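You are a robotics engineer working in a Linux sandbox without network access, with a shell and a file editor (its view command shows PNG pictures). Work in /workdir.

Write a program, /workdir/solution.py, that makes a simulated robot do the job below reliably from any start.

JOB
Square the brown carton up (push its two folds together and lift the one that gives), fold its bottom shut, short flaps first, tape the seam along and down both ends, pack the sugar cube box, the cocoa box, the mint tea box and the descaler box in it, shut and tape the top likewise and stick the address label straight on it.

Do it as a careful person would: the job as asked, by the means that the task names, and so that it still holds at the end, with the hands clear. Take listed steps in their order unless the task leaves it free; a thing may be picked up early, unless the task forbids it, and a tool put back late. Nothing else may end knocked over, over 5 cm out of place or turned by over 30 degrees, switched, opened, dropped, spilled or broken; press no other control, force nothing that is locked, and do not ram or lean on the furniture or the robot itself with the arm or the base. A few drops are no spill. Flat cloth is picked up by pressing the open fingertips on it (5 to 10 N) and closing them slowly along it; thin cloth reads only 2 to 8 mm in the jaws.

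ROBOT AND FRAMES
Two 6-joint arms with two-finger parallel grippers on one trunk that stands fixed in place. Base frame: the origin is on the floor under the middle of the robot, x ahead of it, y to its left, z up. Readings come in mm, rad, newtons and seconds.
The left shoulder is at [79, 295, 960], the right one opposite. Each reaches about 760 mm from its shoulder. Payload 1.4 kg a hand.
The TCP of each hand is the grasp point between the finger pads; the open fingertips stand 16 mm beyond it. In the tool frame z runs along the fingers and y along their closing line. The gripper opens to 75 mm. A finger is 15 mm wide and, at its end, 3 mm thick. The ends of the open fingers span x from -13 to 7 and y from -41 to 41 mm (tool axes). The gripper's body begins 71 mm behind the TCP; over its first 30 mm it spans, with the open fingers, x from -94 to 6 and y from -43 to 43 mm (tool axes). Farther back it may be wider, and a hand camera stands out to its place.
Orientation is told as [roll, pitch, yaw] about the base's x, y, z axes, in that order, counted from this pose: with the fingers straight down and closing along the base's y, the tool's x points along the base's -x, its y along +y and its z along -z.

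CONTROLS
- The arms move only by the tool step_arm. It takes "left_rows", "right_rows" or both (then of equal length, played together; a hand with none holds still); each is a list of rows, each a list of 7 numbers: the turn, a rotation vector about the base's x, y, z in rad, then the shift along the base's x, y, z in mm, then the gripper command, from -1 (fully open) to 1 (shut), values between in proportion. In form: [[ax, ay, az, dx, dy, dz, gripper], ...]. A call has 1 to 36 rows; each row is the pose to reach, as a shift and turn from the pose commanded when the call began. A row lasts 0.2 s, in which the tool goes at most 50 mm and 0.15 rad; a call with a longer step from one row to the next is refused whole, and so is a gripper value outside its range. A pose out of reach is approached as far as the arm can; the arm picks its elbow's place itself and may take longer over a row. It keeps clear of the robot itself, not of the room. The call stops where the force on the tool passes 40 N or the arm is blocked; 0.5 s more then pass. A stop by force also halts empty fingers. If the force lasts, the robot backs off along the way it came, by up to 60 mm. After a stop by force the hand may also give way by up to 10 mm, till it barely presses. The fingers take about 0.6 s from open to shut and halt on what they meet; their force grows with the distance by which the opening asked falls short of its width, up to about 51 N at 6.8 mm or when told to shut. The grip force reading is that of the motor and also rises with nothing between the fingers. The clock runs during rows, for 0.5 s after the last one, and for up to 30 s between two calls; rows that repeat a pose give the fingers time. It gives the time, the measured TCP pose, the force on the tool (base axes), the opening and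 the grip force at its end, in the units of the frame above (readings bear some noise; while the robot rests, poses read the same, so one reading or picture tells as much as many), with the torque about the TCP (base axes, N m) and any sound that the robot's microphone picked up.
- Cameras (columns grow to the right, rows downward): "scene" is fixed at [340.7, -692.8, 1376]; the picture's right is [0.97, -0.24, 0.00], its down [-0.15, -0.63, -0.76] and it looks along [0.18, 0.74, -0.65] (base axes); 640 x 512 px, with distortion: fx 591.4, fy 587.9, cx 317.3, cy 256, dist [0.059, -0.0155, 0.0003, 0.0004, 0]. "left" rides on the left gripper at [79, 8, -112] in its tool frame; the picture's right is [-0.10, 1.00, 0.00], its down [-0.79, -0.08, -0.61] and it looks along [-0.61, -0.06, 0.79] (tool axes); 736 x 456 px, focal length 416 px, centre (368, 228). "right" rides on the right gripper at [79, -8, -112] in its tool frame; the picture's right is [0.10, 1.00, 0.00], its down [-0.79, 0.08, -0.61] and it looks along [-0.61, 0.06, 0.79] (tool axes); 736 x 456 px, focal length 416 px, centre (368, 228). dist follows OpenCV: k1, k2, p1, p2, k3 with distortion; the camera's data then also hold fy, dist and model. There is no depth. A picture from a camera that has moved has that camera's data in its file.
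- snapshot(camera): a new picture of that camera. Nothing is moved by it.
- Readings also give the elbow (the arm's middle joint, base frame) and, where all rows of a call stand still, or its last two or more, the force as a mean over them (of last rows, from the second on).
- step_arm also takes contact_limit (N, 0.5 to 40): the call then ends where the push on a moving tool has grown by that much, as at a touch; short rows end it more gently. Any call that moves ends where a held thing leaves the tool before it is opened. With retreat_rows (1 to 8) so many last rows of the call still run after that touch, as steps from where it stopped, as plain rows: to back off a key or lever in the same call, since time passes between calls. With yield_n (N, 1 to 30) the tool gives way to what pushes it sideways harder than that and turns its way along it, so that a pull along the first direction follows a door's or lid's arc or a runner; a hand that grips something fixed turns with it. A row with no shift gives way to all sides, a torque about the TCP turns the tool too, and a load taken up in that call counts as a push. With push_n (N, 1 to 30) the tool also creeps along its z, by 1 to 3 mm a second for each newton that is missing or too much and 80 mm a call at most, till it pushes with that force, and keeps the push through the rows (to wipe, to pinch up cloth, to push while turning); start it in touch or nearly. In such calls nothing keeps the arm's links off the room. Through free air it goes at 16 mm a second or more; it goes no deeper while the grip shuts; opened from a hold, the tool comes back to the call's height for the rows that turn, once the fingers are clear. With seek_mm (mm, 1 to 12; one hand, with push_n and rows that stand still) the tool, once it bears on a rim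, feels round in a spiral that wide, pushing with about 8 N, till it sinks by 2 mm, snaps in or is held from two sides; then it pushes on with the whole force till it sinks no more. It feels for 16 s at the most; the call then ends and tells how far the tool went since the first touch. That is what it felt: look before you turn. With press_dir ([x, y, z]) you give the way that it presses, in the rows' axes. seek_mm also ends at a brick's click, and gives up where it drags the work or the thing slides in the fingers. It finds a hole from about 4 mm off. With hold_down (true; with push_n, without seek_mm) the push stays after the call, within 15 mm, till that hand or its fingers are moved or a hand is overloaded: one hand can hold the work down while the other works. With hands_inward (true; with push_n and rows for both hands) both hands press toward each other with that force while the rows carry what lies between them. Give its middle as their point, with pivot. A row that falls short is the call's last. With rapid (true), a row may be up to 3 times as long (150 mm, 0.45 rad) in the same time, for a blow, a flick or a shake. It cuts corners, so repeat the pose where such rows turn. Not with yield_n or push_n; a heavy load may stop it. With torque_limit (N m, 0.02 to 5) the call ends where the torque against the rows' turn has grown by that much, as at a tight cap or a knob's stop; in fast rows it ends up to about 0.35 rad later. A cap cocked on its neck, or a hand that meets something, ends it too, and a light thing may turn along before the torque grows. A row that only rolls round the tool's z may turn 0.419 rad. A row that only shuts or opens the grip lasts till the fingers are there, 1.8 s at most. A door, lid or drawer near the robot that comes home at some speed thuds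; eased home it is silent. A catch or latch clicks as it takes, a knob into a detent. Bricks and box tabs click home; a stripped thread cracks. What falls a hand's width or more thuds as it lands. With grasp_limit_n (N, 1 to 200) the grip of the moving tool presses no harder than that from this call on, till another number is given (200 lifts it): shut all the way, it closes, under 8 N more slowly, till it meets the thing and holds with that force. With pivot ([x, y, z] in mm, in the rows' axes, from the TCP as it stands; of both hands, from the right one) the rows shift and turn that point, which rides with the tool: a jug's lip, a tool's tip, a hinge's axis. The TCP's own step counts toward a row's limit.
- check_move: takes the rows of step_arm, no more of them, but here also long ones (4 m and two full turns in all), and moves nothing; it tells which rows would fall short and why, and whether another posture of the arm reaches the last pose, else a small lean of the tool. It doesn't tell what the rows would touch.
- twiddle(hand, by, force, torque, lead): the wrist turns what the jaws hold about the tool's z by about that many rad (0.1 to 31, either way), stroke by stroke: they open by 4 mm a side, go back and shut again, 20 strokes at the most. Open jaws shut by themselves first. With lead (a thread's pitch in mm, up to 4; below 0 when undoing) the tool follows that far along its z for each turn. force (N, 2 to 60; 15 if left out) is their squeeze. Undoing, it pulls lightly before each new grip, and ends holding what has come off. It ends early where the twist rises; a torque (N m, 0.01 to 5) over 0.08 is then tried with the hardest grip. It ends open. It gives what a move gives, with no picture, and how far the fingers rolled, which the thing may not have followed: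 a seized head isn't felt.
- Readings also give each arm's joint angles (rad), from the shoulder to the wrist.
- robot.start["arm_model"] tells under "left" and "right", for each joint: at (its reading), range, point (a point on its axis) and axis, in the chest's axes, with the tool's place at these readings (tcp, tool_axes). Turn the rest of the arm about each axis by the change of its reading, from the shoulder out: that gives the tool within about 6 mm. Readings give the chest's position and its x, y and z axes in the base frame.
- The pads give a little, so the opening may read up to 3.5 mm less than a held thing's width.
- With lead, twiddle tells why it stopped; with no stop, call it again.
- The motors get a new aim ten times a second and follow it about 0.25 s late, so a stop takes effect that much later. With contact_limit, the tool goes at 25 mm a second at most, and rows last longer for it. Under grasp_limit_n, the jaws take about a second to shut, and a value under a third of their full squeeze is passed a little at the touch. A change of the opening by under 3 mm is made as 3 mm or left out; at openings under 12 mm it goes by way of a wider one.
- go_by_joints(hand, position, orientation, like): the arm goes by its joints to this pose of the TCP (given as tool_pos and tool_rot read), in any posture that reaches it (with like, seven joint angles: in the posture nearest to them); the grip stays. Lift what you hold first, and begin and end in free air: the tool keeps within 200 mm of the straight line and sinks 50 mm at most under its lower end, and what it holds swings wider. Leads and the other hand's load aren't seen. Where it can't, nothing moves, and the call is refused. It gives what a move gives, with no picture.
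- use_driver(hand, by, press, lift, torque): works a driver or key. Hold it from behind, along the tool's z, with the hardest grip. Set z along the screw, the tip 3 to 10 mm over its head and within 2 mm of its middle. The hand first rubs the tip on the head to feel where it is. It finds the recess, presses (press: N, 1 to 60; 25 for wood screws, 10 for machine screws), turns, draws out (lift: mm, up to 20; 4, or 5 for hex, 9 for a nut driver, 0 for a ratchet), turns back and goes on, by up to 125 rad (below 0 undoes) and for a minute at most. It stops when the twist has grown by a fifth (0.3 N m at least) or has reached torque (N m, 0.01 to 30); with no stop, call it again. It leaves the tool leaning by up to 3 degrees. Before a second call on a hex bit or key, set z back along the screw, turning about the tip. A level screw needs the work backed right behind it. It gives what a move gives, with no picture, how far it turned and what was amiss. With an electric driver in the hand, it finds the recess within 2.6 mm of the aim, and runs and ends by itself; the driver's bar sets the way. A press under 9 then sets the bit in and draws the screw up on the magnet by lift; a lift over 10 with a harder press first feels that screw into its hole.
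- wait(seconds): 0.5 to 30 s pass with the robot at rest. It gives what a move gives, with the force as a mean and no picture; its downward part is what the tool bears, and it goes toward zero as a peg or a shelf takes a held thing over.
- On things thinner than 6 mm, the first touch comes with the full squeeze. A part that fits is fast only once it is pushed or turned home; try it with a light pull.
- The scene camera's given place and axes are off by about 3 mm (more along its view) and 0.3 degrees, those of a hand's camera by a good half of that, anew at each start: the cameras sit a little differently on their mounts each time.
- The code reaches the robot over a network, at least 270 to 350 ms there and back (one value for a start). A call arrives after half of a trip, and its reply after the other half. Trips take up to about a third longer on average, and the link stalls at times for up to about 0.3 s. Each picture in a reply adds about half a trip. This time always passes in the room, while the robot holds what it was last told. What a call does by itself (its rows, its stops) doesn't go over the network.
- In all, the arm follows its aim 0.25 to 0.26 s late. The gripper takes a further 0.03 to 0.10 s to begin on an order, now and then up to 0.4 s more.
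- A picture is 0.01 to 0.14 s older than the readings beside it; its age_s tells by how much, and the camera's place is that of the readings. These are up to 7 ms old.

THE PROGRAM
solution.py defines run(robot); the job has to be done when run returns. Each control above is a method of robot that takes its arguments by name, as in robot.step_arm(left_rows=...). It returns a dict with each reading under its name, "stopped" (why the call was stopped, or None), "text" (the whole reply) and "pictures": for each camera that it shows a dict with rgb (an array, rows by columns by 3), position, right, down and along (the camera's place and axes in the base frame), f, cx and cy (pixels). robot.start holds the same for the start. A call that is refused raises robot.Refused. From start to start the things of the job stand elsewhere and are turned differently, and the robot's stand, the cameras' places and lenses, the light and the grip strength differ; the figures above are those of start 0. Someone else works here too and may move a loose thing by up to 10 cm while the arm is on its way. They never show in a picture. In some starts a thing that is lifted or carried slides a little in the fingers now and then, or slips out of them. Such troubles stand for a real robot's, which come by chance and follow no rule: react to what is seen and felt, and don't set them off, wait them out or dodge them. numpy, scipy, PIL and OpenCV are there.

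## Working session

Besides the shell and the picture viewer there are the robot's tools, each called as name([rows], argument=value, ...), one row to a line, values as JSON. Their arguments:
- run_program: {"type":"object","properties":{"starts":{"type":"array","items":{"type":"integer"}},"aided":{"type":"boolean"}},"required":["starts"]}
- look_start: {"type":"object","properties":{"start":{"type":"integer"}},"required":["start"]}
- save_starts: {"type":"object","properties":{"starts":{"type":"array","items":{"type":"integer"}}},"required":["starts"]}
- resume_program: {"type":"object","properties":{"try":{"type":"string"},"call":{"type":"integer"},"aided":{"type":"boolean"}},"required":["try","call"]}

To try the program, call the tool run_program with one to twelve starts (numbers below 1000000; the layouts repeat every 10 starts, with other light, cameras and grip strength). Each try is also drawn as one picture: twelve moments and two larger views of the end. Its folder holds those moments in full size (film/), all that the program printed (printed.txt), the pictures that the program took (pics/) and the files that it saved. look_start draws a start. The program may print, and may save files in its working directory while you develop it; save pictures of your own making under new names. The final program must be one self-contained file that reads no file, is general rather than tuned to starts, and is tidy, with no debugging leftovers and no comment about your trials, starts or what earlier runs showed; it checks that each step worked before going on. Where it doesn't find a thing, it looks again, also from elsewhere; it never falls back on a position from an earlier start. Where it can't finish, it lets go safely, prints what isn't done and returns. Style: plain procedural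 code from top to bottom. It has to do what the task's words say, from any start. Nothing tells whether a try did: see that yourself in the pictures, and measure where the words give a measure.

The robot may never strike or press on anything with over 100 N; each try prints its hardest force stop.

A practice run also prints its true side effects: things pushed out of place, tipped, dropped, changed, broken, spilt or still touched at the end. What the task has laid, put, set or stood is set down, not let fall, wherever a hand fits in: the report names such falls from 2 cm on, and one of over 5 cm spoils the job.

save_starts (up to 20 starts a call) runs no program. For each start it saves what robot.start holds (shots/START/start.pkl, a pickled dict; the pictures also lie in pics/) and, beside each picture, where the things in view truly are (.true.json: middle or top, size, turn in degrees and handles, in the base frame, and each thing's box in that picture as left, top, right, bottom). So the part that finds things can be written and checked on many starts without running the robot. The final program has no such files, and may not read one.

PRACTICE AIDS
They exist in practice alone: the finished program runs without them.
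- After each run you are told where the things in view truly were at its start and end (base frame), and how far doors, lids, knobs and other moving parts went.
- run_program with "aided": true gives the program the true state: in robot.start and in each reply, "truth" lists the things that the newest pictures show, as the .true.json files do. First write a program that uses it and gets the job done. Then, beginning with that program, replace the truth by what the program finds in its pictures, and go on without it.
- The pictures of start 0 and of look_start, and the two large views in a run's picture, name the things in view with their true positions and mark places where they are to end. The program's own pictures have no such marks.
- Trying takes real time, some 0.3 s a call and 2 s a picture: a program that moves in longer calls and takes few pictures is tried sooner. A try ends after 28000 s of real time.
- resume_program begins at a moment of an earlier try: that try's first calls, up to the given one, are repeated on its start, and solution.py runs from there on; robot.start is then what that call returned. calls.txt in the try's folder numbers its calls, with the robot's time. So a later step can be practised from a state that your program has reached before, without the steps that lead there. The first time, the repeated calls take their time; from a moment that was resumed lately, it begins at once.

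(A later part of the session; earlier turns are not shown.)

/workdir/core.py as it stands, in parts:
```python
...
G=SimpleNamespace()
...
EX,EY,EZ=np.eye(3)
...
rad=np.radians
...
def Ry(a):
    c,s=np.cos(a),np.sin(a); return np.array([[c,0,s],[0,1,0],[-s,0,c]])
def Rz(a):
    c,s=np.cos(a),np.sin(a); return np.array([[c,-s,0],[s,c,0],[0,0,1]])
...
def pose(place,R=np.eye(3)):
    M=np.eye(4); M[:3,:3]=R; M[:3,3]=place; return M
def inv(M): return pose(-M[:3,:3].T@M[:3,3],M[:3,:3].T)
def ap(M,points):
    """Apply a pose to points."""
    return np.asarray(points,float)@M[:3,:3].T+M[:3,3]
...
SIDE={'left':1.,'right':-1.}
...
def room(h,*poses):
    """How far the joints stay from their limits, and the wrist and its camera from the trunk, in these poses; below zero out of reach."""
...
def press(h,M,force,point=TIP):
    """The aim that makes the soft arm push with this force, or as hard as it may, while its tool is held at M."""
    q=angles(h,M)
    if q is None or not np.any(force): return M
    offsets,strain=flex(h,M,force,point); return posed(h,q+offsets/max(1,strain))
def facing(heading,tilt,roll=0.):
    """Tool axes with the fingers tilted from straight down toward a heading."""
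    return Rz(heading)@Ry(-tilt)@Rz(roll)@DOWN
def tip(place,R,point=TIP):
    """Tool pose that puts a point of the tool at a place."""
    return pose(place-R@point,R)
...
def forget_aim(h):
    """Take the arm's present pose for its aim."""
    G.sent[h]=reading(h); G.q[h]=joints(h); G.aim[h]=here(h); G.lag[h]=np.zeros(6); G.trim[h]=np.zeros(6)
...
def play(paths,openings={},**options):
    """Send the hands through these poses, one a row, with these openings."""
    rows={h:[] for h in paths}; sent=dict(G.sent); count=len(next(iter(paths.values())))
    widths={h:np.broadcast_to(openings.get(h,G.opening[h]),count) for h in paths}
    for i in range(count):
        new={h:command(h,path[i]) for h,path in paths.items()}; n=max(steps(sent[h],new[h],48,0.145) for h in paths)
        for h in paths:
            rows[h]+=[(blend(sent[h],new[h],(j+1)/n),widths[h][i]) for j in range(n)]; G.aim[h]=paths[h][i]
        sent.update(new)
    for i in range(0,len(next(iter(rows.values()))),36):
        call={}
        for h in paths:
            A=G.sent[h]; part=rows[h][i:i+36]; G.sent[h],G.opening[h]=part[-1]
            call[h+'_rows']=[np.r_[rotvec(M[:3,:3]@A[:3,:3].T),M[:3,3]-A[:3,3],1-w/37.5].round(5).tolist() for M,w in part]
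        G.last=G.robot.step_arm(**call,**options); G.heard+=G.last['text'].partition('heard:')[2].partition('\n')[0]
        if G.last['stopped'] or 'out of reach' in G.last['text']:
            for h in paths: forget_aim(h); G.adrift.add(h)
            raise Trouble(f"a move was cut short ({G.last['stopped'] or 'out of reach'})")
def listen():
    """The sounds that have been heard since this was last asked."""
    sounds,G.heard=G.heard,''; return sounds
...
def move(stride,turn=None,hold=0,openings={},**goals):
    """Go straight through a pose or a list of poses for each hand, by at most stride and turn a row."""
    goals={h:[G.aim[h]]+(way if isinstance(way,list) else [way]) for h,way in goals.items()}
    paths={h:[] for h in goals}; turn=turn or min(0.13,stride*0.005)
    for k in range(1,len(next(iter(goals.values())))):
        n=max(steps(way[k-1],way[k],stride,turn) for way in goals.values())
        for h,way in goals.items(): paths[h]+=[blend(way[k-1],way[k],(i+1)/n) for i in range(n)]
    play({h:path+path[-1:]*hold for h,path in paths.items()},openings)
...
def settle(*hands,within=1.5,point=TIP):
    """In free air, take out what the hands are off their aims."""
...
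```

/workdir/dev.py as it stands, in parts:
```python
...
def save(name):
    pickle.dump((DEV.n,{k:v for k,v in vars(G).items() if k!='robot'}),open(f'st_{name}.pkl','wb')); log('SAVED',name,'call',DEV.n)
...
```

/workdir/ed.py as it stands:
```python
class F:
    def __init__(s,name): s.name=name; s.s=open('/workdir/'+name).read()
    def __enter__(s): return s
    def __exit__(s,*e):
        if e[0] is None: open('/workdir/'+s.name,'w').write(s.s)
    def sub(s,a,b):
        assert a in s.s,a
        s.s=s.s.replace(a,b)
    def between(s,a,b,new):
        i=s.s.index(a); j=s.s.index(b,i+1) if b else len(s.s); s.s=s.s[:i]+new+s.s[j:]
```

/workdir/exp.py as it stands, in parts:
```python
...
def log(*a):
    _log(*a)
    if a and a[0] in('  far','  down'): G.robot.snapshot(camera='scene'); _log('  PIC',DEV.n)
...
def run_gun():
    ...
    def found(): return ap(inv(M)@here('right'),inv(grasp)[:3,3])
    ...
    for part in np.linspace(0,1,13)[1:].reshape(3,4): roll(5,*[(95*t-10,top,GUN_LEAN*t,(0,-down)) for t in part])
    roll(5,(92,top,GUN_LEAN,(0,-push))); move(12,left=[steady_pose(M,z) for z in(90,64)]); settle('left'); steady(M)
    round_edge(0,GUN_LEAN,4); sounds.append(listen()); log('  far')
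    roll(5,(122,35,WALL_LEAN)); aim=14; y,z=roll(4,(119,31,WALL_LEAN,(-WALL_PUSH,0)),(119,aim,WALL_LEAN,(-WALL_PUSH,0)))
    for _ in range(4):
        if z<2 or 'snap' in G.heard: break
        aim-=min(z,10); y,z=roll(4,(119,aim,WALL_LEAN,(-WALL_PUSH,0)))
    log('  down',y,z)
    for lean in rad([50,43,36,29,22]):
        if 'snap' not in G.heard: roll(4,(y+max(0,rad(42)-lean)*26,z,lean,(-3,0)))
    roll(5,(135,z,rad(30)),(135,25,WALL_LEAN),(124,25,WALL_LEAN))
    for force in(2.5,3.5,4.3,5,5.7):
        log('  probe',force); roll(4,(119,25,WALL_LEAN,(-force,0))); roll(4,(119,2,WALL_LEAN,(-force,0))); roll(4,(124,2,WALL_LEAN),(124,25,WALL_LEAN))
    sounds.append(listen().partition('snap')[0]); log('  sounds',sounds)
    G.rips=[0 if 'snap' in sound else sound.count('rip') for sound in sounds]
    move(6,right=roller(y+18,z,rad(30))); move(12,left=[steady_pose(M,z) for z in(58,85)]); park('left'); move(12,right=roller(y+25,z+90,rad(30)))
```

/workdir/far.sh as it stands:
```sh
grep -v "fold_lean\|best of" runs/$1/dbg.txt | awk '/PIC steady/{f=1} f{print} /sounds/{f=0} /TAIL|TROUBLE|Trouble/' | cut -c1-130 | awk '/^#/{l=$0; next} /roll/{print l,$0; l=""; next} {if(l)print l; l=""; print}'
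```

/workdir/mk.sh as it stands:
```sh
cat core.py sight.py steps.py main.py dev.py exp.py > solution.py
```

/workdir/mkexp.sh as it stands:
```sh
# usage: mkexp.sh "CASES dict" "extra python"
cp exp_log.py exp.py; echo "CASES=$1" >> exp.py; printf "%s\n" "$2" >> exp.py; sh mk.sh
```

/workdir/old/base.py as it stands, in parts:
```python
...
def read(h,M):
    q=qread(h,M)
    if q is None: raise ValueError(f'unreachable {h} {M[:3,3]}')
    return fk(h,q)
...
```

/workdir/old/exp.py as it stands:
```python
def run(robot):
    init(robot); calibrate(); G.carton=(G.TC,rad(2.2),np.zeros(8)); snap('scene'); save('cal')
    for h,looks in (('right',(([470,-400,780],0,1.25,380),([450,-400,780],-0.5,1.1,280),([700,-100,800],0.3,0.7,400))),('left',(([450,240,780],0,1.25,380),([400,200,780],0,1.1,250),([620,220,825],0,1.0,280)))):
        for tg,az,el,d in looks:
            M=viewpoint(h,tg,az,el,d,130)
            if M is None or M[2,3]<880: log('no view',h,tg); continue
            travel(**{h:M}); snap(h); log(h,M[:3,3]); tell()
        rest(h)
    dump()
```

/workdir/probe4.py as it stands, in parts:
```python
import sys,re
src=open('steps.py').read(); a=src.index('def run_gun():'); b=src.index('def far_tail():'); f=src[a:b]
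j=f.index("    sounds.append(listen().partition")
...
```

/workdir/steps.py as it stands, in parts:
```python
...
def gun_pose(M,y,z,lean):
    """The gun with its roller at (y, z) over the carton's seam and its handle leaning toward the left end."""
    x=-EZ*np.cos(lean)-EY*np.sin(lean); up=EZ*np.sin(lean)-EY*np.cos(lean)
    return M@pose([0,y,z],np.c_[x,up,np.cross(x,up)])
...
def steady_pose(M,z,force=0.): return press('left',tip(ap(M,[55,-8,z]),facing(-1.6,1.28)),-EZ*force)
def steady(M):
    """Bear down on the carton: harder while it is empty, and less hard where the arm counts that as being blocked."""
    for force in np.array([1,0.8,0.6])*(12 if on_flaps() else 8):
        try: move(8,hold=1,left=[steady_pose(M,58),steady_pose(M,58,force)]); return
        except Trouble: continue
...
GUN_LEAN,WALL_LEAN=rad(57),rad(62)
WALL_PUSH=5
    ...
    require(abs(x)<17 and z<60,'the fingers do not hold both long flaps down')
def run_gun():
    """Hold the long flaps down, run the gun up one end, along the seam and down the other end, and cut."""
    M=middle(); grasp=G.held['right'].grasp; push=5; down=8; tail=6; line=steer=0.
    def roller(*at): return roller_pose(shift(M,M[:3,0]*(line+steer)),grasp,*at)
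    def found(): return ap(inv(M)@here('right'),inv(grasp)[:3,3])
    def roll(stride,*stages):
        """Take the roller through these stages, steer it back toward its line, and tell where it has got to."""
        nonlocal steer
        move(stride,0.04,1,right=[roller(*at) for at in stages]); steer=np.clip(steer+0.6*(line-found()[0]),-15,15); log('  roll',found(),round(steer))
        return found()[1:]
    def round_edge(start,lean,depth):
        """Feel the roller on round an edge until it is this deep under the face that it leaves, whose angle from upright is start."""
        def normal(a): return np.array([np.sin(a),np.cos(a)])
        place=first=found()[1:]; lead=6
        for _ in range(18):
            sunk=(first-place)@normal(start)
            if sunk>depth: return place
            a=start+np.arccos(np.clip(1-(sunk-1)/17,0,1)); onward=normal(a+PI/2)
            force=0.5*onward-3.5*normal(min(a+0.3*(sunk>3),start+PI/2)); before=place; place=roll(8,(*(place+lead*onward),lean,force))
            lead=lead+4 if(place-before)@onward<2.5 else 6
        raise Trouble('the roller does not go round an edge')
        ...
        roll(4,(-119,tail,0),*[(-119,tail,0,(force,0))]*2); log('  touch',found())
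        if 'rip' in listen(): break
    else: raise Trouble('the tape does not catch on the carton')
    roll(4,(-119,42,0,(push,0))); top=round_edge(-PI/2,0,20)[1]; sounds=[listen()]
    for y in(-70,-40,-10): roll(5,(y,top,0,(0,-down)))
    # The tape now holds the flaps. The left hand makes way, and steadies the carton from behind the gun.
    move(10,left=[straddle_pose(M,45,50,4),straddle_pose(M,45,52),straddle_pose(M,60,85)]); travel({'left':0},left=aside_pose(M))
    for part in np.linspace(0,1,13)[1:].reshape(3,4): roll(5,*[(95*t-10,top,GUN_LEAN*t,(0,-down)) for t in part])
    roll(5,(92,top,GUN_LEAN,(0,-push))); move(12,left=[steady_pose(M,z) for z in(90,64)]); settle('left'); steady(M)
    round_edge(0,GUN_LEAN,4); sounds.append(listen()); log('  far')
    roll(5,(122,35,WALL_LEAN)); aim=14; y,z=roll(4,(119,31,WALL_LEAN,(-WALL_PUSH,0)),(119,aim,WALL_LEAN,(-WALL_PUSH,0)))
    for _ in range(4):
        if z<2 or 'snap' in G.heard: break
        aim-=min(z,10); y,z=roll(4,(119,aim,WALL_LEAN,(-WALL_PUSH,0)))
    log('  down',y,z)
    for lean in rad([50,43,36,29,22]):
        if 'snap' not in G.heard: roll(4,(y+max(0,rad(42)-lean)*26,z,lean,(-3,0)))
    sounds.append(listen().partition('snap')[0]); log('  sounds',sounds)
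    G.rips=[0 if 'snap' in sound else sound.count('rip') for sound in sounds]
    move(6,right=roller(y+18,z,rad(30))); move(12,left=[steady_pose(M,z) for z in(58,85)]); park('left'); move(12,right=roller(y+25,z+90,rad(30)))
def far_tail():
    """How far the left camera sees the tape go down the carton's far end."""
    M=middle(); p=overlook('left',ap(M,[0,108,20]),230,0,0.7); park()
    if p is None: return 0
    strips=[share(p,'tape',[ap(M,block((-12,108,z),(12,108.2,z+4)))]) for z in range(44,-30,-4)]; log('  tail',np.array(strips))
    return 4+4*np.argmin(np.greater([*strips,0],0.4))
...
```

```bash
cd /workdir; ls -d runs/19* runs/18[89]*; for r in 190 191; do echo == $r; sh far.sh $(basename $(ls -d runs/${r}_*)) | cut -c1-150 | head -40; done; sed -n 120,137p core.py
```

```text
runs/188_start1015
runs/189_start1015
runs/190_start1015
runs/191_start1015
runs/192_start1015
runs/193_start1015
== 190
  PIC steady 266
#268 t=739 R [ 311.5   65.1 1063.2] e=[ 5.4 -2.7 34.1] F=[-0.9 -2.6 -0.3] w=21.8;    roll [ 5.2 91.4 56.9] 9
#269 t=741 R [ 307.2   65.8 1064.2] e=[ 5.1 -1.  35.1] F=[ 2.   3.  -0.5] w=21.8;    roll [ 5.  95.4 57.6] 6
#270 t=742 R [ 301.7   66.  1063.9] e=[ 4.3 -0.5 33.4] F=[ 1.3  0.5 -0.4] w=21.8;    roll [ 3.1 99.9 57.3] 4
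#271 t=743 R [ 296.5   67.3 1064.2] e=[ 3.8 -0.2 33.5] F=[2.5 3.3 0.6] w=21.8;    roll [  1.6 105.   57.6] 3
#272 t=744 R [ 290.7   70.1 1063.5] e=[ 2.6  0.5 31.8] F=[ 2.2  3.  -2.6] w=21.8;    roll [  0.8 111.2  57. ] 3
#273 t=746 R [ 283.4   74.3 1059.9] e=[ 0.6  1.5 28.1] F=[-0.1  0.  -1.5] w=21.8;    roll [  0.2 123.1  49.7] 3
  far
  PIC 274
#275 t=748 R [ 271.3   84.2 1033.7] e=[-3.4  1.6  3.8] F=[ 0.   0.3 -1.2] w=21.8;    roll [  5.5 125.9  37.9] 0
  probe 0 25 62 3
#276 t=751 R [ 272.5   79.5 1028.1] e=[-15.1  12.4  10.9] F=[-3.1  1.6  0.2] w=21.8;    roll [  2.8 121.6  33. ] -2
  probe 0 14 62 5
#277 t=753 R [ 275.7   74.9 1014.1] e=[-18.6  16.9   9.1] F=[-3.5  2.7 -1.2] w=21.8;    roll [ -3.6 113.5  23.3] 0
  probe 0 8 62 8
#278 t=755 R [ 289.9   62.9 1003.9] e=[-15.9  14.9   6.6] F=[-4.2  2.1 -0.5] w=21.8; ['heard: snap, rip']   roll [-20.1  90.   23.4] 12
  probe 6 4 62 5
#279 t=757 R [ 288.2   62.4 1003.8] e=[-4.7  3.4  4.5] F=[ 0.4  3.7 -5.4] w=21.8;    roll [-2.9 91.1 19.8] 14
  probe -6 0 62 5
#280 t=760 R [305.8  85.8 989.7] e=[-7.5  4.6  0.9] F=[-2.4 -3.4 -3.9] w=21.8;    roll [-8.  94.6  7.3] 15
  probe 0 -4 69 5
#281 t=762 R [288.4  82.7 971.5] e=[-3.9  3.   3.9] F=[ 0.   1.1 -1.5] w=21.8;    roll [-5.8 93.4  7.1] 15
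  down 93.35760316298288 7.073201451573198
  PIC 282
  sounds [' rip, rip rip', ' rip rip rip rip, rip rip, rip rip rip', ' ']
  TAIL 4
    if not condition: raise Trouble(complaint)
<run_path>.Trouble: the tape does not go down the far end
== 191
  PIC steady 273
#275 t=748 R [ 309.9   67.4 1067.8] e=[ 5.1 -0.8 38.2] F=[-0.2 -2.9 -0.4] w=21.8;    roll [ 7.  97.4 57.8] 5
#276 t=750 R [ 300.6   69.5 1068.3] e=[ 3.8  0.8 38. ] F=[ 3.   0.4 -1.4] w=21.8;    roll [  4.9 105.9  58.6] 2
#277 t=751 R [ 289.    72.9 1066.4] e=[ 0.6  2.  34. ] F=[ 1.5  3.4 -1.9] w=21.8;    roll [  1.4 118.   56.2] 1
#278 t=753 R [ 280.5   76.6 1049.7] e=[-2.7  3.9 20. ] F=[-1.3 -3.1 -2.1] w=21.8; ['heard: rip']   roll [ -6.  128.1  39.3] 5
  far
  PIC 279
#280 t=755 R [ 274.7   86.3 1034.6] e=[-2.7  0.2  9.2] F=[ 0.1  0.4 -1.1] w=21.8;    roll [  7.7 126.7  36.1] 0
  probe 24 4 3
#282 t=759 R [ 276.6   81.5 1030.1] e=[-17.1  15.6  14.6] F=[-4.5  2.6 -1. ] w=21.8;    roll [  4.9 121.   33.4] -3
  probe 20 5 None
#283 t=760 R [ 278.3   75.8 1024.2] e=[-17.3  16.   13.3] F=[-4.   2.4 -1.2] w=21.8;    roll [ -2.9 114.6  30.4] -1
  probe 18 6 None
#284 t=762 R [ 279.4   76.  1021.9] e=[-21.1  18.7  13.5] F=[-6.   2.  -1.4] w=21.8;    roll [ -2.8 113.1  29. ] 1
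  probe 14 7 None
#285 t=763 R [ 287.8   71.3 1016. ] e=[-16.9  16.4  12. ] F=[-3.5  1.4 -2.6] w=21.8;    roll [ -9.2 100.4  28.7] 6
  probe 4 7 None
#286 t=765 R [ 289.6   74.2 1003.1] e=[-18.5  15.1   8.8] F=[-6.6 -1.6 -2.6] w=21.8;    roll [ -7.3 100.   17. ] 11
  probe -6 7 None
#287 t=767 R [291.3  78.7 993.1] e=[-19.5  16.2   8.7] F=[-4.8 -0.9 -2.4] w=21.8;    roll [ -1.8 100.9   7.1] 12
  down 100.87142692542557 7.065624464846323
  PIC 288
#289 t=771 R [ 320.    63.9 1032.5] e=[-15.   10.6   0.7] F=[-4.3  1.5 -7.6] w=21.8;    roll [ 11.2 101.3   8.9] 5
#290 t=774 R [ 331.4   49.  1049.5] e=[-15.8  11.7   2.1] F=[-2.3  2.2 -8.1] w=21.8;    roll [  7.4 101.3  12.2] 1
#291 t=776 R [ 343.9   36.1 1063.7] e=[-16.   12.3   2.9] F=[-2.7  3.7 -7.4] w=21.8; ['heard: snap']   roll [  5.2 102.9  15. ] -3
  sounds [' rip, rip rip', ' rip rip rip rip, rip rip, rip rip rip rip', ' ']
  TAIL 4
    if not condition: raise Trouble(complaint)
<run_path>.Trouble: the tape does not go down the far end
    least=9.
    for M in poses:
        q=angles(h,M)
        if q is None: return -1.
        centres=abs(ap(M,[[80,0,-114],[-44,0,-166]])); trunk=norm(np.maximum(centres-TRUNK[:,None],0),axis=2)-[28,41]
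        least=min(least,(q-LIMITS[:,0]).min(),(LIMITS[:,1]-q).min(),trunk.min()/100)
    return least
def toward(h,M,d):
    """M shifted by d, or by as much of that as the arm can reach."""
    return next((shift(M,d*t) for t in np.linspace(1,0.1,10) if room(h,shift(M,d*t))>0.03),M)
def jacobian(h,q,point):
    """Metres that a point of the tool goes for each rad of each joint."""
    moved=np.array([ap(forward(h,q+d),point) for d in np.eye(6)*1e-5])
    return (moved-ap(forward(h,q),point)).T*100
def flex(h,M,force,point):
    """How far each joint's aim must lie ahead for the tool to push with this force, and the share that this is of what is allowed."""
    offsets=jacobian(h,angles(h,M),point).T@force/STIFFNESS
    return offsets,(abs(offsets)/GREATEST_FLEX).max()
```

```bash
cd /workdir; ls runs/191_start1015 runs/191_start1015/pics | head -30; cat pv.py; cat runs/191_start1015/dbg.txt | grep -v "fold_lean\|best of" | sed -n 1,400p | grep -n "" | sed -n '/PIC steady/,/sounds/p' | cut -c1-200 | grep " L " | head
```

```text
runs/191_start1015:
calls.txt
dbg.txt
film
film.png
log.pkl
pics
printed.txt
solution.py

runs/191_start1015/pics:
253_scene.json
253_scene.png
261_scene.json
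261_scene.png
263_right.json
263_right.png
279_left.json
279_left.png
281_scene.json
281_scene.png
292_scene.json
292_scene.png
320_scene.json
320_scene.png
326_scene.json
326_scene.png
335_scene.json
335_scene.png
353_scene.json
import sys,glob
from PIL import Image,ImageDraw
import numpy as np
run=sys.argv[1]; lo,hi=int(sys.argv[2]),int(sys.argv[3]); cams=sys.argv[4].split(',') if len(sys.argv)>4 else ['scene']; f=float(sys.argv[5]) if len(sys.argv)>5 else 0.6
fs=[p for p in sorted(glob.glob(f'runs/{run}/pics/*.png')) if lo<=int(p.split('/')[-1].split('_')[0])<=hi and p[:-4].split('_')[-1] in cams]
ims=[]
for p in fs:
    i=Image.open(p).convert('RGB'); a=(255*(np.array(i)/255.)**0.7).astype('u1'); i=Image.fromarray(a).resize((int(i.width*f),int(i.height*f))); ImageDraw.Draw(i).text((3,3),p.split('/')[-1],fill=(255,255,0)); ims.append(i)
w=max(i.width for i in ims); h=max(i.height for i in ims); c=min(len(ims),max(1,1600//w)); W=Image.new('RGB',(w*c,h*((len(ims)+c-1)//c)))
for k,i in enumerate(ims): W.paste(i,(k%c*w,k//c*h))
W.save('tmp/m.png'); print(len(ims))
101:#274 t=747 L [528.3 -24.8 925.3] e=[ 16.8 -21.5  74.8] F=[-3.7  1.9 11.4] w=0.0; 
115:#281 t=756 L [515.5 -25.6 925.6] e=[ 15.8 -23.1  77.8] F=[ 1.5 -1.  12.5] w=0.0; 
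```

```bash
cd /workdir; cat runs/191_start1015/calls.txt | sed -n '275,300p' | cut -c1-120; python3 - <<'E'
from PIL import Image
import numpy as np,glob
fs=sorted(glob.glob('runs/191_start1015/pics/*scene.png')); print(fs)
ims=[Image.open(f'runs/191_start1015/pics/{n}_scene.png').convert('RGB') for n in (320,326,335)]
W=Image.new('RGB',(1600,1200))
for k,i in enumerate(ims):
    a=(255*(np.array(i)/255.)**0.7).astype('u1'); i=Image.fromarray(a).crop((200,100,520,340)).resize((800,600),Image.LANCZOS); W.paste(i,(k%2*800,k//2*600))
W.save('tmp/m.png')
E
```

```text
275 748.4 s step_arm
276 749.9 s step_arm
277 751.4 s step_arm
278 752.6 s step_arm
279 753.0 s snapshot
280 755.0 s step_arm
281 756.3 s step_arm
282 758.8 s step_arm
283 760.3 s step_arm
284 761.8 s step_arm
285 763.3 s step_arm
286 764.9 s step_arm
287 766.6 s step_arm
288 767.0 s snapshot
289 771.0 s step_arm
290 773.5 s step_arm
291 775.8 s step_arm
292 777.8 s step_arm
293 780.9 s step_arm
294 786.5 s step_arm
295 788.9 s step_arm
296 798.0 s step_arm
297 799.8 s step_arm
298 801.4 s step_arm
299 803.3 s step_arm
300 805.0 s step_arm
['runs/191_start1015/pics/253_scene.png', 'runs/191_start1015/pics/261_scene.png', 'runs/191_start1015/pics/281_scene.png', 'runs/191_start1015/pics/292_scene.png', 'runs/191_start1015/pics/320_scene.png', 'runs/191_start1015/pics/326_scene.png', 'runs/191_start1015/pics/335_scene.png', 'runs/191_start1015/pics/353_scene.png', 'runs/191_start1015/pics/354_scene.png']
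```

View /workdir/tmp/m.png

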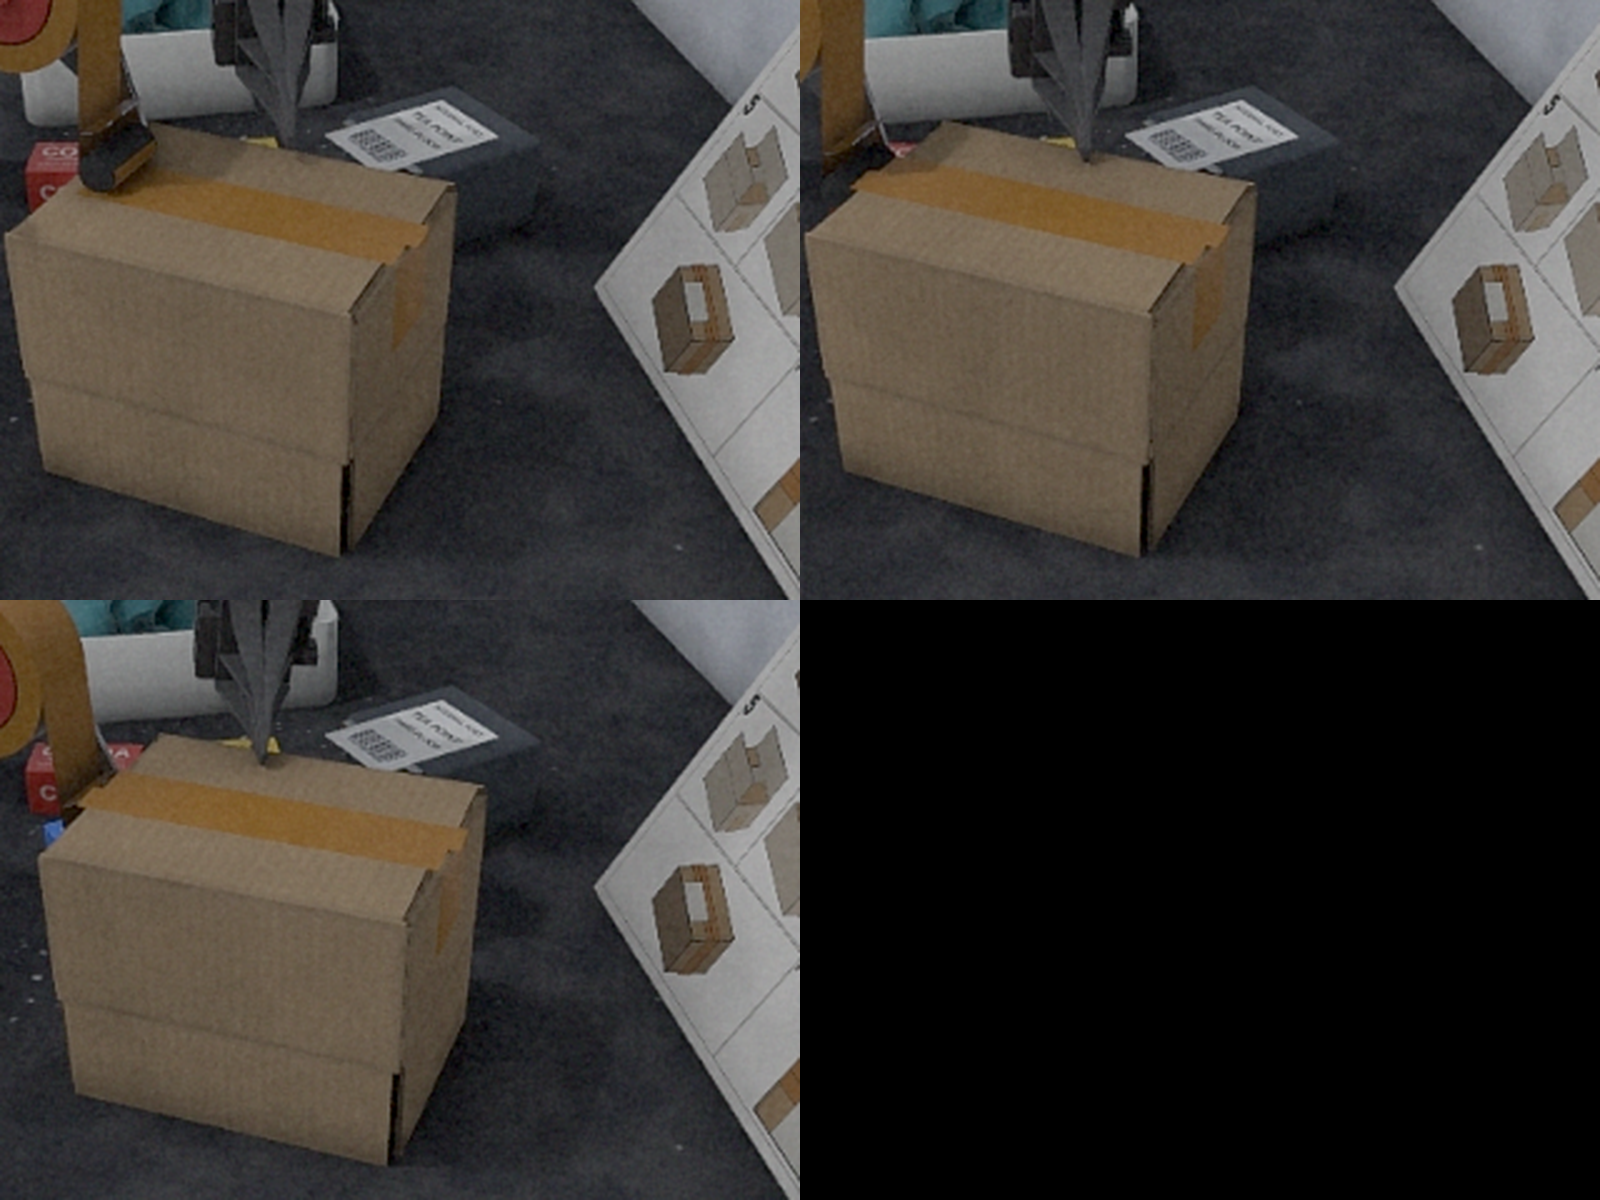

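```bash
cd /workdir; cp steps.py steps_v2.py; cp core.py core_v2.py; python3 - <<'E'
from ed import F
with F('core.py') as f:
    f.sub("            for h in paths: forget_aim(h); G.adrift.add(h)","            for h in SIDE if G.last['stopped'] else paths: forget_aim(h); G.adrift.add(h)")
E
grep -n "adrift\|def forget_aim" -A0 core.py steps.py sight.py main.py; grep -n "def forget_aim" -A4 core.py; grep -n "def free_hands" -A22 main.py; grep -n "^GREATEST_FLEX\|^STIFFNESS\|GREATEST_FLEX=" core.py
cat > probe5.py <<'E'
import sys
X,Y,DOWNF,BACK,EDGE,WALL=map(float,sys.argv[1:7])
src=open('steps.py').read(); a=src.index('def run_gun():'); b=src.index('def far_tail():'); f=src[a:b]
f=f.replace("def round_edge(start,lean,depth):","def round_edge(start,lean,depth,firm=3.5):").replace("-3.5*normal(","-firm*normal(")
f=f.replace("round_edge(0,GUN_LEAN,4);",f"round_edge(0,GUN_LEAN,4,{EDGE});")
f=f.replace("move(12,left=[steady_pose(M,z) for z in(90,64)]); settle('left'); steady(M)",f"move(12,left=[steady2(M,z) for z in(90,64)]); settle('left'); G.robot.snapshot(camera='scene'); log('  PIC steady'); move(8,hold=1,left=[steady2(M,58),steady2(M,58,{DOWNF})])")
f=f.replace("roll(5,(122,35,WALL_LEAN)); aim",f"move(8,hold=1,left=steady2(M,58,{DOWNF},{BACK})); roll(5,(122,35,WALL_LEAN)); aim")
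f=f.replace("move(12,left=[steady_pose(M,z) for z in(58,85)])","move(12,left=[steady2(M,z) for z in(58,85)])")
print(f"RETRY=0; WALL_PUSH={WALL}\ndef steady2(M,z,force=0.,back=0.): return press('left',tip(ap(M,[{X},{Y},z]),facing(-1.6,1.28)),M[:3,1]*back-EZ*force)\n"+f)
E
sh mkexp.sh "{'187_start1015/st_8':9}" "$(python3 probe5.py 32 -25 14 4 5.5 7.5)"
```

```text
core.py:158:def forget_aim(h):
--
core.py:184:            for h in SIDE if G.last['stopped'] else paths: forget_aim(h); G.adrift.add(h)
--
core.py:191:    M=forward(h,G.q[h]); turn=Rotation.from_matrix(M[:3,:3]@DOWN).as_euler('xyz'); G.adrift.discard(h)
--
core.py:297:        if h in G.adrift: anchor(h)
--
main.py:6:    G.opening={h:75. for h in SIDE}; G.adrift=set(); G.heard=''
--
main.py:27:        if h in G.adrift: anchor(h)
158:def forget_aim(h):
159-    """Take the arm's present pose for its aim."""
160-    G.sent[h]=reading(h); G.q[h]=joints(h); G.aim[h]=here(h); G.lag[h]=np.zeros(6); G.trim[h]=np.zeros(6)
161-def command(h,M):
162-    """The pose to send so that the tool truly gets to M, against joint friction and its load."""
24:def free_hands():
25-    """Stop pressing, let go of a flap, back off, and put back what the hands still hold."""
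26-    for h in SIDE:
27-        if h in G.adrift: anchor(h)
28-        G.trim[h]=np.zeros(6); held=G.held[h]
29-        if held and held.name!='label' and width(h)<12: G.things[held.name]=held.source; G.sought=held.name; release(h)
30-    busy=[h for h in SIDE if abs(G.q[h]-G.park[h]).max()>0.01]
31-    if busy: give_way({h:miss(h) for h in busy})
32-    for h in busy:
33-        if not G.held[h] and G.opening[h]==0 and width(h)>1: grip(h,min(75,width(h)+14),grasp_limit_n=200)
34-        for _ in range(4):
35-            give_way({h:EZ*45 if G.held[h] else G.aim[h][:3,2]*-45},{h:EZ*45},{h:EX*30+EZ*30},{h:EZ*30-EX*30})
36-            if not at_carton(h): break
37-    for h in SIDE:
38-        if G.held[h] and G.held[h].name!='label': lay(h,G.held[h].source)
39-    park(*sorted(SIDE,reverse=G.tries%2==0))
40-def recover():
41-    """After a step has gone wrong, look at everything anew and bring the carton back if it has been moved."""
42-    free_hands(); before=G.carton
43-    if not G.things: return
44-    see_carton(before,*G.outcomes); scene=snap('scene')
45-    for name in set(G.things)&{'label',*BOXES}:
46-        M=locate(name,[scene],G.things[name],*USUAL[name][1:])
82:STIFFNESS=np.array([80,80,80,10,10,10.])
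85:GREATEST_FLEX=np.array([0.2,0.2,0.2,0.21,0.39,0.39])
```

resume_program(try="187_start1015", call=205)

```text
start 1015: the program ran to its end; ended at 842 s after 105 calls; force stops 0; side effects: none; picture: runs/194_start1015/film.png
truly, at the start (base frame, mm): brown carton middle [508.0, -119.0, 752.0], turned -74.0 degrees; sugar cube box middle [424.0, 153.0, 768.0], turned 20.0 degrees; brown carton inside top [465.0, -131.0, 828.0], turned -74.0 degrees; cocoa box middle [412.0, 259.0, 770.0], turned -13.0 degrees; mint tea box middle [537.0, 156.0, 770.0], turned -15.0 degrees; descaler box middle [534.0, 264.0, 765.0], turned -2.0 degrees; address label middle [668.0, 182.0, 825.0], turned -69.0 degrees; brown carton left bottom flap middle [418.0, -113.0, 758.0], turned to 0.0 degrees (shut 90.0, open 0.0); brown carton front bottom flap middle [423.0, -143.0, 752.0], turned to 0.0 degrees (shut 90.0, open 0.0); brown carton left wall middle [500.0, -90.0, 758.0], turned to 2.0 degrees (shut 90.0, open 0.0); brown carton back bottom flap middle [464.0, -287.0, 761.0], turned to 0.0 degrees (shut 90.0, open 0.0); brown carton right bottom flap middle [477.0, -315.0, 754.0], turned to -0.0 degrees (shut 90.0, open 0.0); brown carton back wall middle [550.0, -263.0, 761.0], turned to 178.0 degrees (shut 90.0, open 0.0); brown carton left top flap middle [582.0, -66.0, 758.0], turned to 0.0 degrees (shut 90.0, open 0.0); brown carton front top flap middle [594.0, -94.0, 752.0], turned to 0.0 degrees (shut 90.0, open 0.0); brown carton right wall middle [558.0, -292.0, 754.0], turned to 2.0 degrees (shut 90.0, open 0.0)
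truly, at the end (base frame, mm): brown carton middle [458.0, -155.0, 876.0], turned -32.0 degrees; brown carton inside top [499.0, -90.0, 921.0], turned -32.0 degrees; cocoa box middle [412.0, 259.0, 770.0], turned -13.0 degrees; descaler box middle [534.0, 264.0, 765.0], turned -2.0 degrees; address label middle [668.0, 182.0, 825.0], turned -69.0 degrees; teal t-shirt middle [488.0, 492.0, 799.0], its own corners (two of the hem, then the upper outer ends) [[495.0, 400.0, 758.0], [470.0, 503.0, 757.0], [611.0, 412.0, 767.0], [428.0, 425.0, 756.0]], the middle of its top edge [519.0, 601.0, 759.0], 12% lying open; kit crate middle [510.0, 501.0, 792.0], turned 0.0 degrees; red tape gun middle [518.0, -512.0, 779.0], turned 42.0 degrees
truly, parts that move: brown carton left bottom flap turns from 90 (shut) to 0 (open) degrees: 0 at the start, 0 to 94.8 on the way, 94.6 at the end; brown carton front bottom flap turns from 90 (shut) to 0 (open) degrees: 0 at the start, 0 to 90.5 on the way, 90.3 at the end; brown carton left wall turns from 90 (shut) to 0 (open) degrees: 2 at the start, 2 to 88.2 on the way, 88.2 at the end; brown carton back bottom flap turns from 90 (shut) to 0 (open) degrees: 0 at the start, 0 to 90.7 on the way, 90.6 at the end; brown carton right bottom flap turns from 90 (shut) to 0 (open) degrees: -0 at the start, -0 to 99.9 on the way, 99.7 at the end; brown carton back wall turns from 90 (shut) to 0 (open) degrees: 178 at the start, 91.7 to 178 on the way, 91.8 at the end; brown carton left top flap turns from 90 (shut) to 0 (open) degrees: 0 at the start, 0 to 1.2 on the way, 1 at the end; brown carton front top flap turns from 90 (shut) to 0 (open) degrees: 0 at the start, 0 to 1 on the way, 0.6 at the end
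```

```bash
cd /workdir; sh far.sh 194_start1015 | cut -c1-150 | head -50
```

```text
  PIC steady
#275 t=751 R [ 311.5   66.9 1064.8] e=[ 9.1  1.4 56.1] F=[ 1.5 -1.7  4.1] w=21.8;    roll [ 4.9 94.7 55.6] 7
#276 t=752 R [ 305.9   67.9 1065.7] e=[ 8.9  2.  56.8] F=[2.5 3.3 0.9] w=21.8; ['heard: rip']   roll [ 4.1 99.8 56.4] 4
#277 t=753 R [ 298.6   70.4 1065.8] e=[ 7.   3.5 55.1] F=[2.9 2.5 0.3] w=21.8;    roll [  3.  107.1  56.4] 3
#278 t=755 R [ 285.6   70.7 1040.7] e=[ 0.6  1.  27.5] F=[-0.9  1.  -0.1] w=21.8;    roll [-13.9 126.4  24.3] 11
  far
  PIC 279
#281 t=759 R [ 277.4   91.8 1033.6] e=[-3.  -0.1  3.8] F=[-0.2 -3.3 -3.9] w=21.8;    roll [ 11.  124.5  38.3] 4
#282 t=764 R [ 287.1   77.4 1016.3] e=[-21.5  21.9  13.5] F=[-3.9  2.2 -1. ] w=21.8; ['heard: rip']   roll [ -2.9 103.7  28.3] 6
#283 t=765 R [ 287.7   79.  1004.8] e=[-21.9  22.2  12. ] F=[-4.9  3.1 -0.3] w=21.8;    roll [ -2.1 103.7  17.4] 7
#284 t=767 R [288.3  80.3 995.6] e=[-22.1  22.7  12.9] F=[-4.4  3.3 -0.5] w=21.8;    roll [ -0.2 103.7   8.6] 7
#285 t=768 R [288.4  80.3 987.4] e=[-22.1  22.6  13.4] F=[-4.9  4.2 -0.7] w=21.8;    roll [  0.  103.7   0.3] 7
  down 103.68281314704791 0.3014577748561891
  PIC 286
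#287 t=773 R [ 313.6   63.3 1025.1] e=[-15.8  12.2   0.9] F=[-3.3  2.1 -7.9] w=21.8;    roll [  7.4 105.8   1.3] 3
#288 t=775 R [ 326.9   49.7 1043.5] e=[-15.7  12.9   3.8] F=[-2.3  2.8 -7.9] w=21.8;    roll [  5.4 105.4   5.8] 0
#289 t=778 R [ 339.3   37.8 1056.6] e=[-16.4  13.8   3.5] F=[-2.2  3.1 -8.2] w=21.8; ['heard: snap']   roll [  4.5 108.2   7.3] -3
  sounds [' rip, rip', ' rip rip rip rip, rip rip, rip rip, rip rip', ' rip ']
  TAIL 24
    if not condition: raise Trouble(complaint)
<run_path>.Trouble: the tape does not go down the far end
```

```bash
cd /workdir; cat > probe6.py <<'E'
import sys,subprocess
f=subprocess.check_output(['python3','probe5.py','32','-25','14','3','3.5','5']).decode()
j=f.index("    for lean in rad([50,43")
f=f[:j]+'''    yw=y-1
    def rp(y,z,lean,force,yaw,twist,x):
        c=ap(M,[0,y,z]); B=pose(c+M[:3,0]*(x+steer),M[:3,:3]@Rz(rad(yaw))@Ry(rad(twist)))
        return press('right',gun_pose(B,0,0,rad(lean))@grasp,-M[:3,1]*force,inv(grasp)[:3,3])
    for lean,yaw,twist,x,stride in PROBES:
        ps=[rp(yw+8,28,lean,0,yaw,twist,x),rp(yw,28,lean,5,yaw,twist,x),rp(yw,-4,lean,5,yaw,twist,x),rp(yw+8,-4,lean,0,yaw,twist,x)]
        r=room('right',*ps)
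        if r<0: log('  probe out of reach',lean,yaw,twist,x); continue
        move(8,0.08,1,right=ps[0]); listen(); move(5,0.05,1,right=ps[1]); a=found(); s1=listen(); move(stride,0.05,1,right=ps[2]); b=found(); s2=listen(); F=M[:3,:3].T@G.last['right_wrist_force']
        log('  probe',lean,yaw,twist,x,stride,'room %.2f'%r,a,b,F,repr(s1),repr(s2)); move(8,0.08,right=ps[3]); yw=min(yw,b[1]+2)
    roll(5,(yw+8,2,WALL_LEAN)); y,z=roll(4,(yw,2,WALL_LEAN,(-4,0)))
'''+f[j:]
print("PROBES="+sys.argv[1]+"\n"+f)
E
sed -n 116,120p core.py; sh mkexp.sh "{'187_start1015/st_8':9}" "$(python3 probe6.py '[(62,0,0,0,4),(62,0,0,0,16),(62,0,0,0,1.5),(50,0,0,0,4),(72,0,0,0,4),(80,0,0,0,4),(88,0,0,0,4),(62,-12,0,0,4),(62,-20,0,0,4),(62,12,0,0,4),(62,20,0,0,4),(62,0,15,0,4),(62,0,-15,0,4),(62,0,0,25,4),(62,0,0,-25,4),(62,0,0,0,4)]')"
```

```text
    e=G.errors[h]; q=inverse(h,pose(shoulder(h))@inv(nudge(e[6:12]))@pose(-shoulder(h))@M)
    return None if q is None else q-e[:6]/200
def room(h,*poses):
    """How far the joints stay from their limits, and the wrist and its camera from the trunk, in these poses; below zero out of reach."""
    least=9.
```

resume_program(try="187_start1015", call=205)

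```text
start 1015: the program ran to its end; ended at 942 s after 147 calls; force stops 0; side effects: none; picture: runs/195_start1015/film.png
truly, at the start (base frame, mm): brown carton middle [508.0, -119.0, 752.0], turned -74.0 degrees; sugar cube box middle [424.0, 153.0, 768.0], turned 20.0 degrees; brown carton inside top [465.0, -131.0, 828.0], turned -74.0 degrees; cocoa box middle [412.0, 259.0, 770.0], turned -13.0 degrees; mint tea box middle [537.0, 156.0, 770.0], turned -15.0 degrees; descaler box middle [534.0, 264.0, 765.0], turned -2.0 degrees; address label middle [668.0, 182.0, 825.0], turned -69.0 degrees; brown carton left bottom flap middle [418.0, -113.0, 758.0], turned to 0.0 degrees (shut 90.0, open 0.0); brown carton front bottom flap middle [423.0, -143.0, 752.0], turned to 0.0 degrees (shut 90.0, open 0.0); brown carton left wall middle [500.0, -90.0, 758.0], turned to 2.0 degrees (shut 90.0, open 0.0); brown carton back bottom flap middle [464.0, -287.0, 761.0], turned to 0.0 degrees (shut 90.0, open 0.0); brown carton right bottom flap middle [477.0, -315.0, 754.0], turned to -0.0 degrees (shut 90.0, open 0.0); brown carton back wall middle [550.0, -263.0, 761.0], turned to 178.0 degrees (shut 90.0, open 0.0); brown carton left top flap middle [582.0, -66.0, 758.0], turned to 0.0 degrees (shut 90.0, open 0.0); brown carton front top flap middle [594.0, -94.0, 752.0], turned to 0.0 degrees (shut 90.0, open 0.0); brown carton right wall middle [558.0, -292.0, 754.0], turned to 2.0 degrees (shut 90.0, open 0.0)
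truly, at the end (base frame, mm): brown carton middle [446.0, -146.0, 876.0], turned -33.0 degrees; brown carton inside top [487.0, -82.0, 921.0], turned -33.0 degrees; cocoa box middle [412.0, 259.0, 770.0], turned -13.0 degrees; descaler box middle [534.0, 264.0, 765.0], turned -2.0 degrees; address label middle [668.0, 182.0, 825.0], turned -69.0 degrees; teal t-shirt middle [488.0, 492.0, 799.0], its own corners (two of the hem, then the upper outer ends) [[495.0, 400.0, 758.0], [470.0, 503.0, 757.0], [611.0, 412.0, 767.0], [428.0, 425.0, 756.0]], the middle of its top edge [519.0, 601.0, 759.0], 12% lying open; kit crate middle [510.0, 501.0, 792.0], turned 0.0 degrees; red tape gun middle [515.0, -513.0, 779.0], turned 41.0 degrees; brown carton front bottom flap middle [466.0, -114.0, 927.0], turned to 89.9 degrees (shut 90.0, open 0.0)
truly, parts that move: brown carton left bottom flap turns from 90 (shut) to 0 (open) degrees: 0 at the start, 0 to 94.7 on the way, 94.5 at the end; brown carton front bottom flap turns from 90 (shut) to 0 (open) degrees: 0 at the start, 0 to 90.4 on the way, 89.9 at the end; brown carton left wall turns from 90 (shut) to 0 (open) degrees: 2 at the start, 2 to 87.5 on the way, 87.5 at the end; brown carton back bottom flap turns from 90 (shut) to 0 (open) degrees: 0 at the start, 0 to 90.6 on the way, 90.6 at the end; brown carton right bottom flap turns from 90 (shut) to 0 (open) degrees: -0 at the start, -0 to 99.9 on the way, 99.6 at the end; brown carton back wall turns from 90 (shut) to 0 (open) degrees: 178 at the start, 92.3 to 178 on the way, 92.5 at the end; brown carton left top flap turns from 90 (shut) to 0 (open) degrees: 0 at the start, 0 to 1.2 on the way, 0.9 at the end; brown carton front top flap turns from 90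 (shut) to 0 (open) degrees: 0 at the start, 0 to 1.3 on the way, 1.1 at the end
```

```bash
cd /workdir; sh far.sh 195_start1015 | grep -v "^#[0-9]* t=[0-9]* R.*w=21.8; *$" | cut -c1-170 | head -60
```

```text
  PIC steady
#270 t=744 R [ 305.    59.6 1066.1] e=[ 4.2 -2.  38.8] F=[-1.8 -3.4 -1.8] w=21.8;    roll [ 4.6 96.  57. ] 6
#271 t=745 R [ 298.6   62.4 1065.1] e=[ 4.5 -0.4 35.9] F=[ 2.7  2.4 -1.1] w=21.8;    roll [  3.6 102.8  56.1] 3
#272 t=747 R [ 289.4   65.4 1066.2] e=[ 1.8  0.8 37.2] F=[ 2.5  2.5 -3.8] w=21.8;    roll [  4.1 112.6  56.4] 1
#273 t=748 R [ 278.5   68.  1054.1] e=[ 0.2 -0.1 23. ] F=[ 1.   1.  -2.6] w=21.8;    roll [ -5.2 126.8  41.1] 4
  far
  PIC 274
#276 t=752 R [ 271.2   79.2 1035.4] e=[-1.6 -0.7  5.8] F=[ 0.8  0.3 -0.9] w=21.8;    roll [  5.1 123.4  39.6] 1
#277 t=756 R [ 272.8   74.5 1018.4] e=[-21.2  17.4  13.5] F=[-5.5  4.  -0.8] w=21.8;    roll [  3.3 118.6  23.5] -1
#278 t=758 R [ 271.4   73.9 1009.9] e=[-21.4  18.5  15.1] F=[-3.1  2.1 -0.2] w=21.8;    roll [  2.6 119.4  15.1] -3
#279 t=759 R [270.3  72.8 998.7] e=[-21.6  18.8  14. ] F=[-3.4  3.  -0.2] w=21.8;    roll [  1.2 119.4   4.3] -3
#280 t=761 R [270.2  72.4 994. ] e=[-21.3  19.1  13.6] F=[-2.3  3.7 -1.1] w=21.8;    roll [  0.8 119.3  -0.4] -4
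  down 119.31179508644584 -0.4243836445878202
  PIC 281
#284 t=769 R [ 270.    70.6 1000.4] e=[-21.6  17.9  13.6] F=[-4.8  3.8 -0.6] w=21.8; ['heard: rip']
  probe 62 0 0 0 4 room 0.31 [ -4.1 117.8  34.2] [ -2.  118.    6.7] [ 0.5  6.1 -0.6] ' rip' ' rip'
#288 t=777 R [ 269.5   70.6 1000.8] e=[-22.2  17.9  14.1] F=[-5.6  4.6 -0.6] w=21.8; ['heard: rip']
  probe 62 0 0 0 16 room 0.31 [ -4.5 117.4  34.2] [ -1.6 118.1   7.6] [ 0.8  7.2 -0.6] ' rip' ' rip'
#292 t=789 R [ 271.1   70.8 1000.3] e=[-20.4  18.1  13.5] F=[-5.6  3.9 -0.7] w=21.8; ['heard: rip, rip']
  probe 62 0 0 0 1.5 room 0.31 [ -6.1 117.8  32.8] [ -2.5 117.7   6.1] [ 0.2  6.8 -0.7] ' rip' ' rip, rip'
#296 t=799 R [ 293.3   56.7 1030.2] e=[-22.3  19.4  11.5] F=[-5.2  3.4 -0.4] w=21.8; ['heard: rip, rip']
  probe 50 0 0 0 4 room 0.45 [ -4.6 118.5  32.8] [  0.6 118.5   7.1] [-0.   6.2 -0.4] ' rip' ' rip, rip'
  probe out of reach 72 0 0 0
  probe out of reach 80 0 0 0
  probe out of reach 88 0 0 0
#300 t=808 R [290.5  95.9 999.6] e=[-19.8  19.9  13.5] F=[-4.8  3.3 -1.1] w=21.8; ['heard: rip, rip']
  probe 62 -12 0 0 4 room 0.32 [ -4.6 121.3  31.2] [ -0.5 121.5   4.1] [ 0.1  5.8 -1.1] ' rip' ' rip, rip'
  probe 62 -20 0 0 4 room 0.35 [ -1.8 123.5  29.3] [  0.2 123.6   2.2] [0.7 7.4 0. ] ' rip' ''
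#308 t=828 R [ 253.1   44.8 1000.9] e=[-25.4  17.5  11.3] F=[-5.2  3.9  0. ] w=21.8; ['heard: rip, rip']
  probe 62 12 0 0 4 room 0.25 [ -3.7 118.1  34.9] [  0.3 118.6   7.9] [0.4 6.5 0. ] '' ' rip, rip'
#312 t=838 R [ 244.5   26.  1001.5] e=[-28.6  16.2   8.5] F=[-5.3  2.8 -0.2] w=21.8; ['heard: rip']
  probe 62 20 0 0 4 room 0.17 [ -1.4 119.2  36.5] [  3.  119.5  10.2] [-0.6  6.  -0.2] ' rip' ' rip'
#316 t=848 R [288.6  96.4 993.8] e=[-20.   19.3  13.6] F=[-5.1  2.9 -0.7] w=21.8; ['heard: rip, rip']
  probe 62 0 15 0 4 room 0.67 [ -6.9 116.8  32.3] [ -1.2 117.4   6.1] [-0.4  5.9 -0.7] ' rip' ' rip, rip'
  probe out of reach 62 0 -15 0
  probe 62 0 0 25 4 room 0.36 [ 19.3 116.4  34. ] [ 22.  116.3   6.5] [-0.4  5.6 -1.4] '' ''
#324 t=868 R [255.9  49.6 996.7] e=[-21.   17.4  10.4] F=[-4.9  3.3 -1.1] w=21.8; ['heard: rip, rip']
  probe 62 0 0 -25 4 room 0.25 [-29.6 117.5  35.1] [-27.7 118.    3.4] [ 0.1  5.9 -1.1] '' ' rip, rip'
#328 t=877 R [270.8  69.8 998.5] e=[-20.8  17.1  11.6] F=[-4.   3.7 -0.4] w=21.8; ['heard: rip, rip']
  probe 62 0 0 0 4 room 0.31 [ -5.  116.7  33.8] [ -3.3 116.7   5. ] [ 0.9  5.4 -0.4] ' rip' ' rip, rip'
#330 t=881 R [262.1  75.3 999.6] e=[-3.  -0.2  2.9] F=[-0.3 -3.5 -6.4] w=21.8;    roll [ -1.8 128.2   4.6] -3
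#331 t=883 R [270.5  70.  998.7] e=[-17.9  12.6   4.8] F=[-4.8  5.8 -7.1] w=21.8;    roll [ -4.8 116.9   5.7] 0
#332 t=887 R [ 295.4   57.9 1032. ] e=[-15.7  10.5   2.8] F=[-2.9  2.7 -8.1] w=21.8;    roll [  0.6 118.8   7.7] 0
#333 t=889 R [ 310.2   47.9 1046.8] e=[-16.8  11.2   2. ] F=[-2.6  3.5 -7.3] w=21.8;    roll [  2.  119.1   8.9] -1
#334 t=891 R [ 323.6   38.5 1060.5] e=[-17.9  12.6   2.3] F=[-3.8  2.7 -7.4] w=21.8; ['heard: snap']   roll [  2.8 122.   11.3] -3
  sounds [' rip, rip rip', ' rip rip rip rip, rip rip, rip rip, rip', ' ']
  TAIL 64
    if not condition: raise Trouble(complaint)
<run_path>.Trouble: the tape does not go down the far end
```

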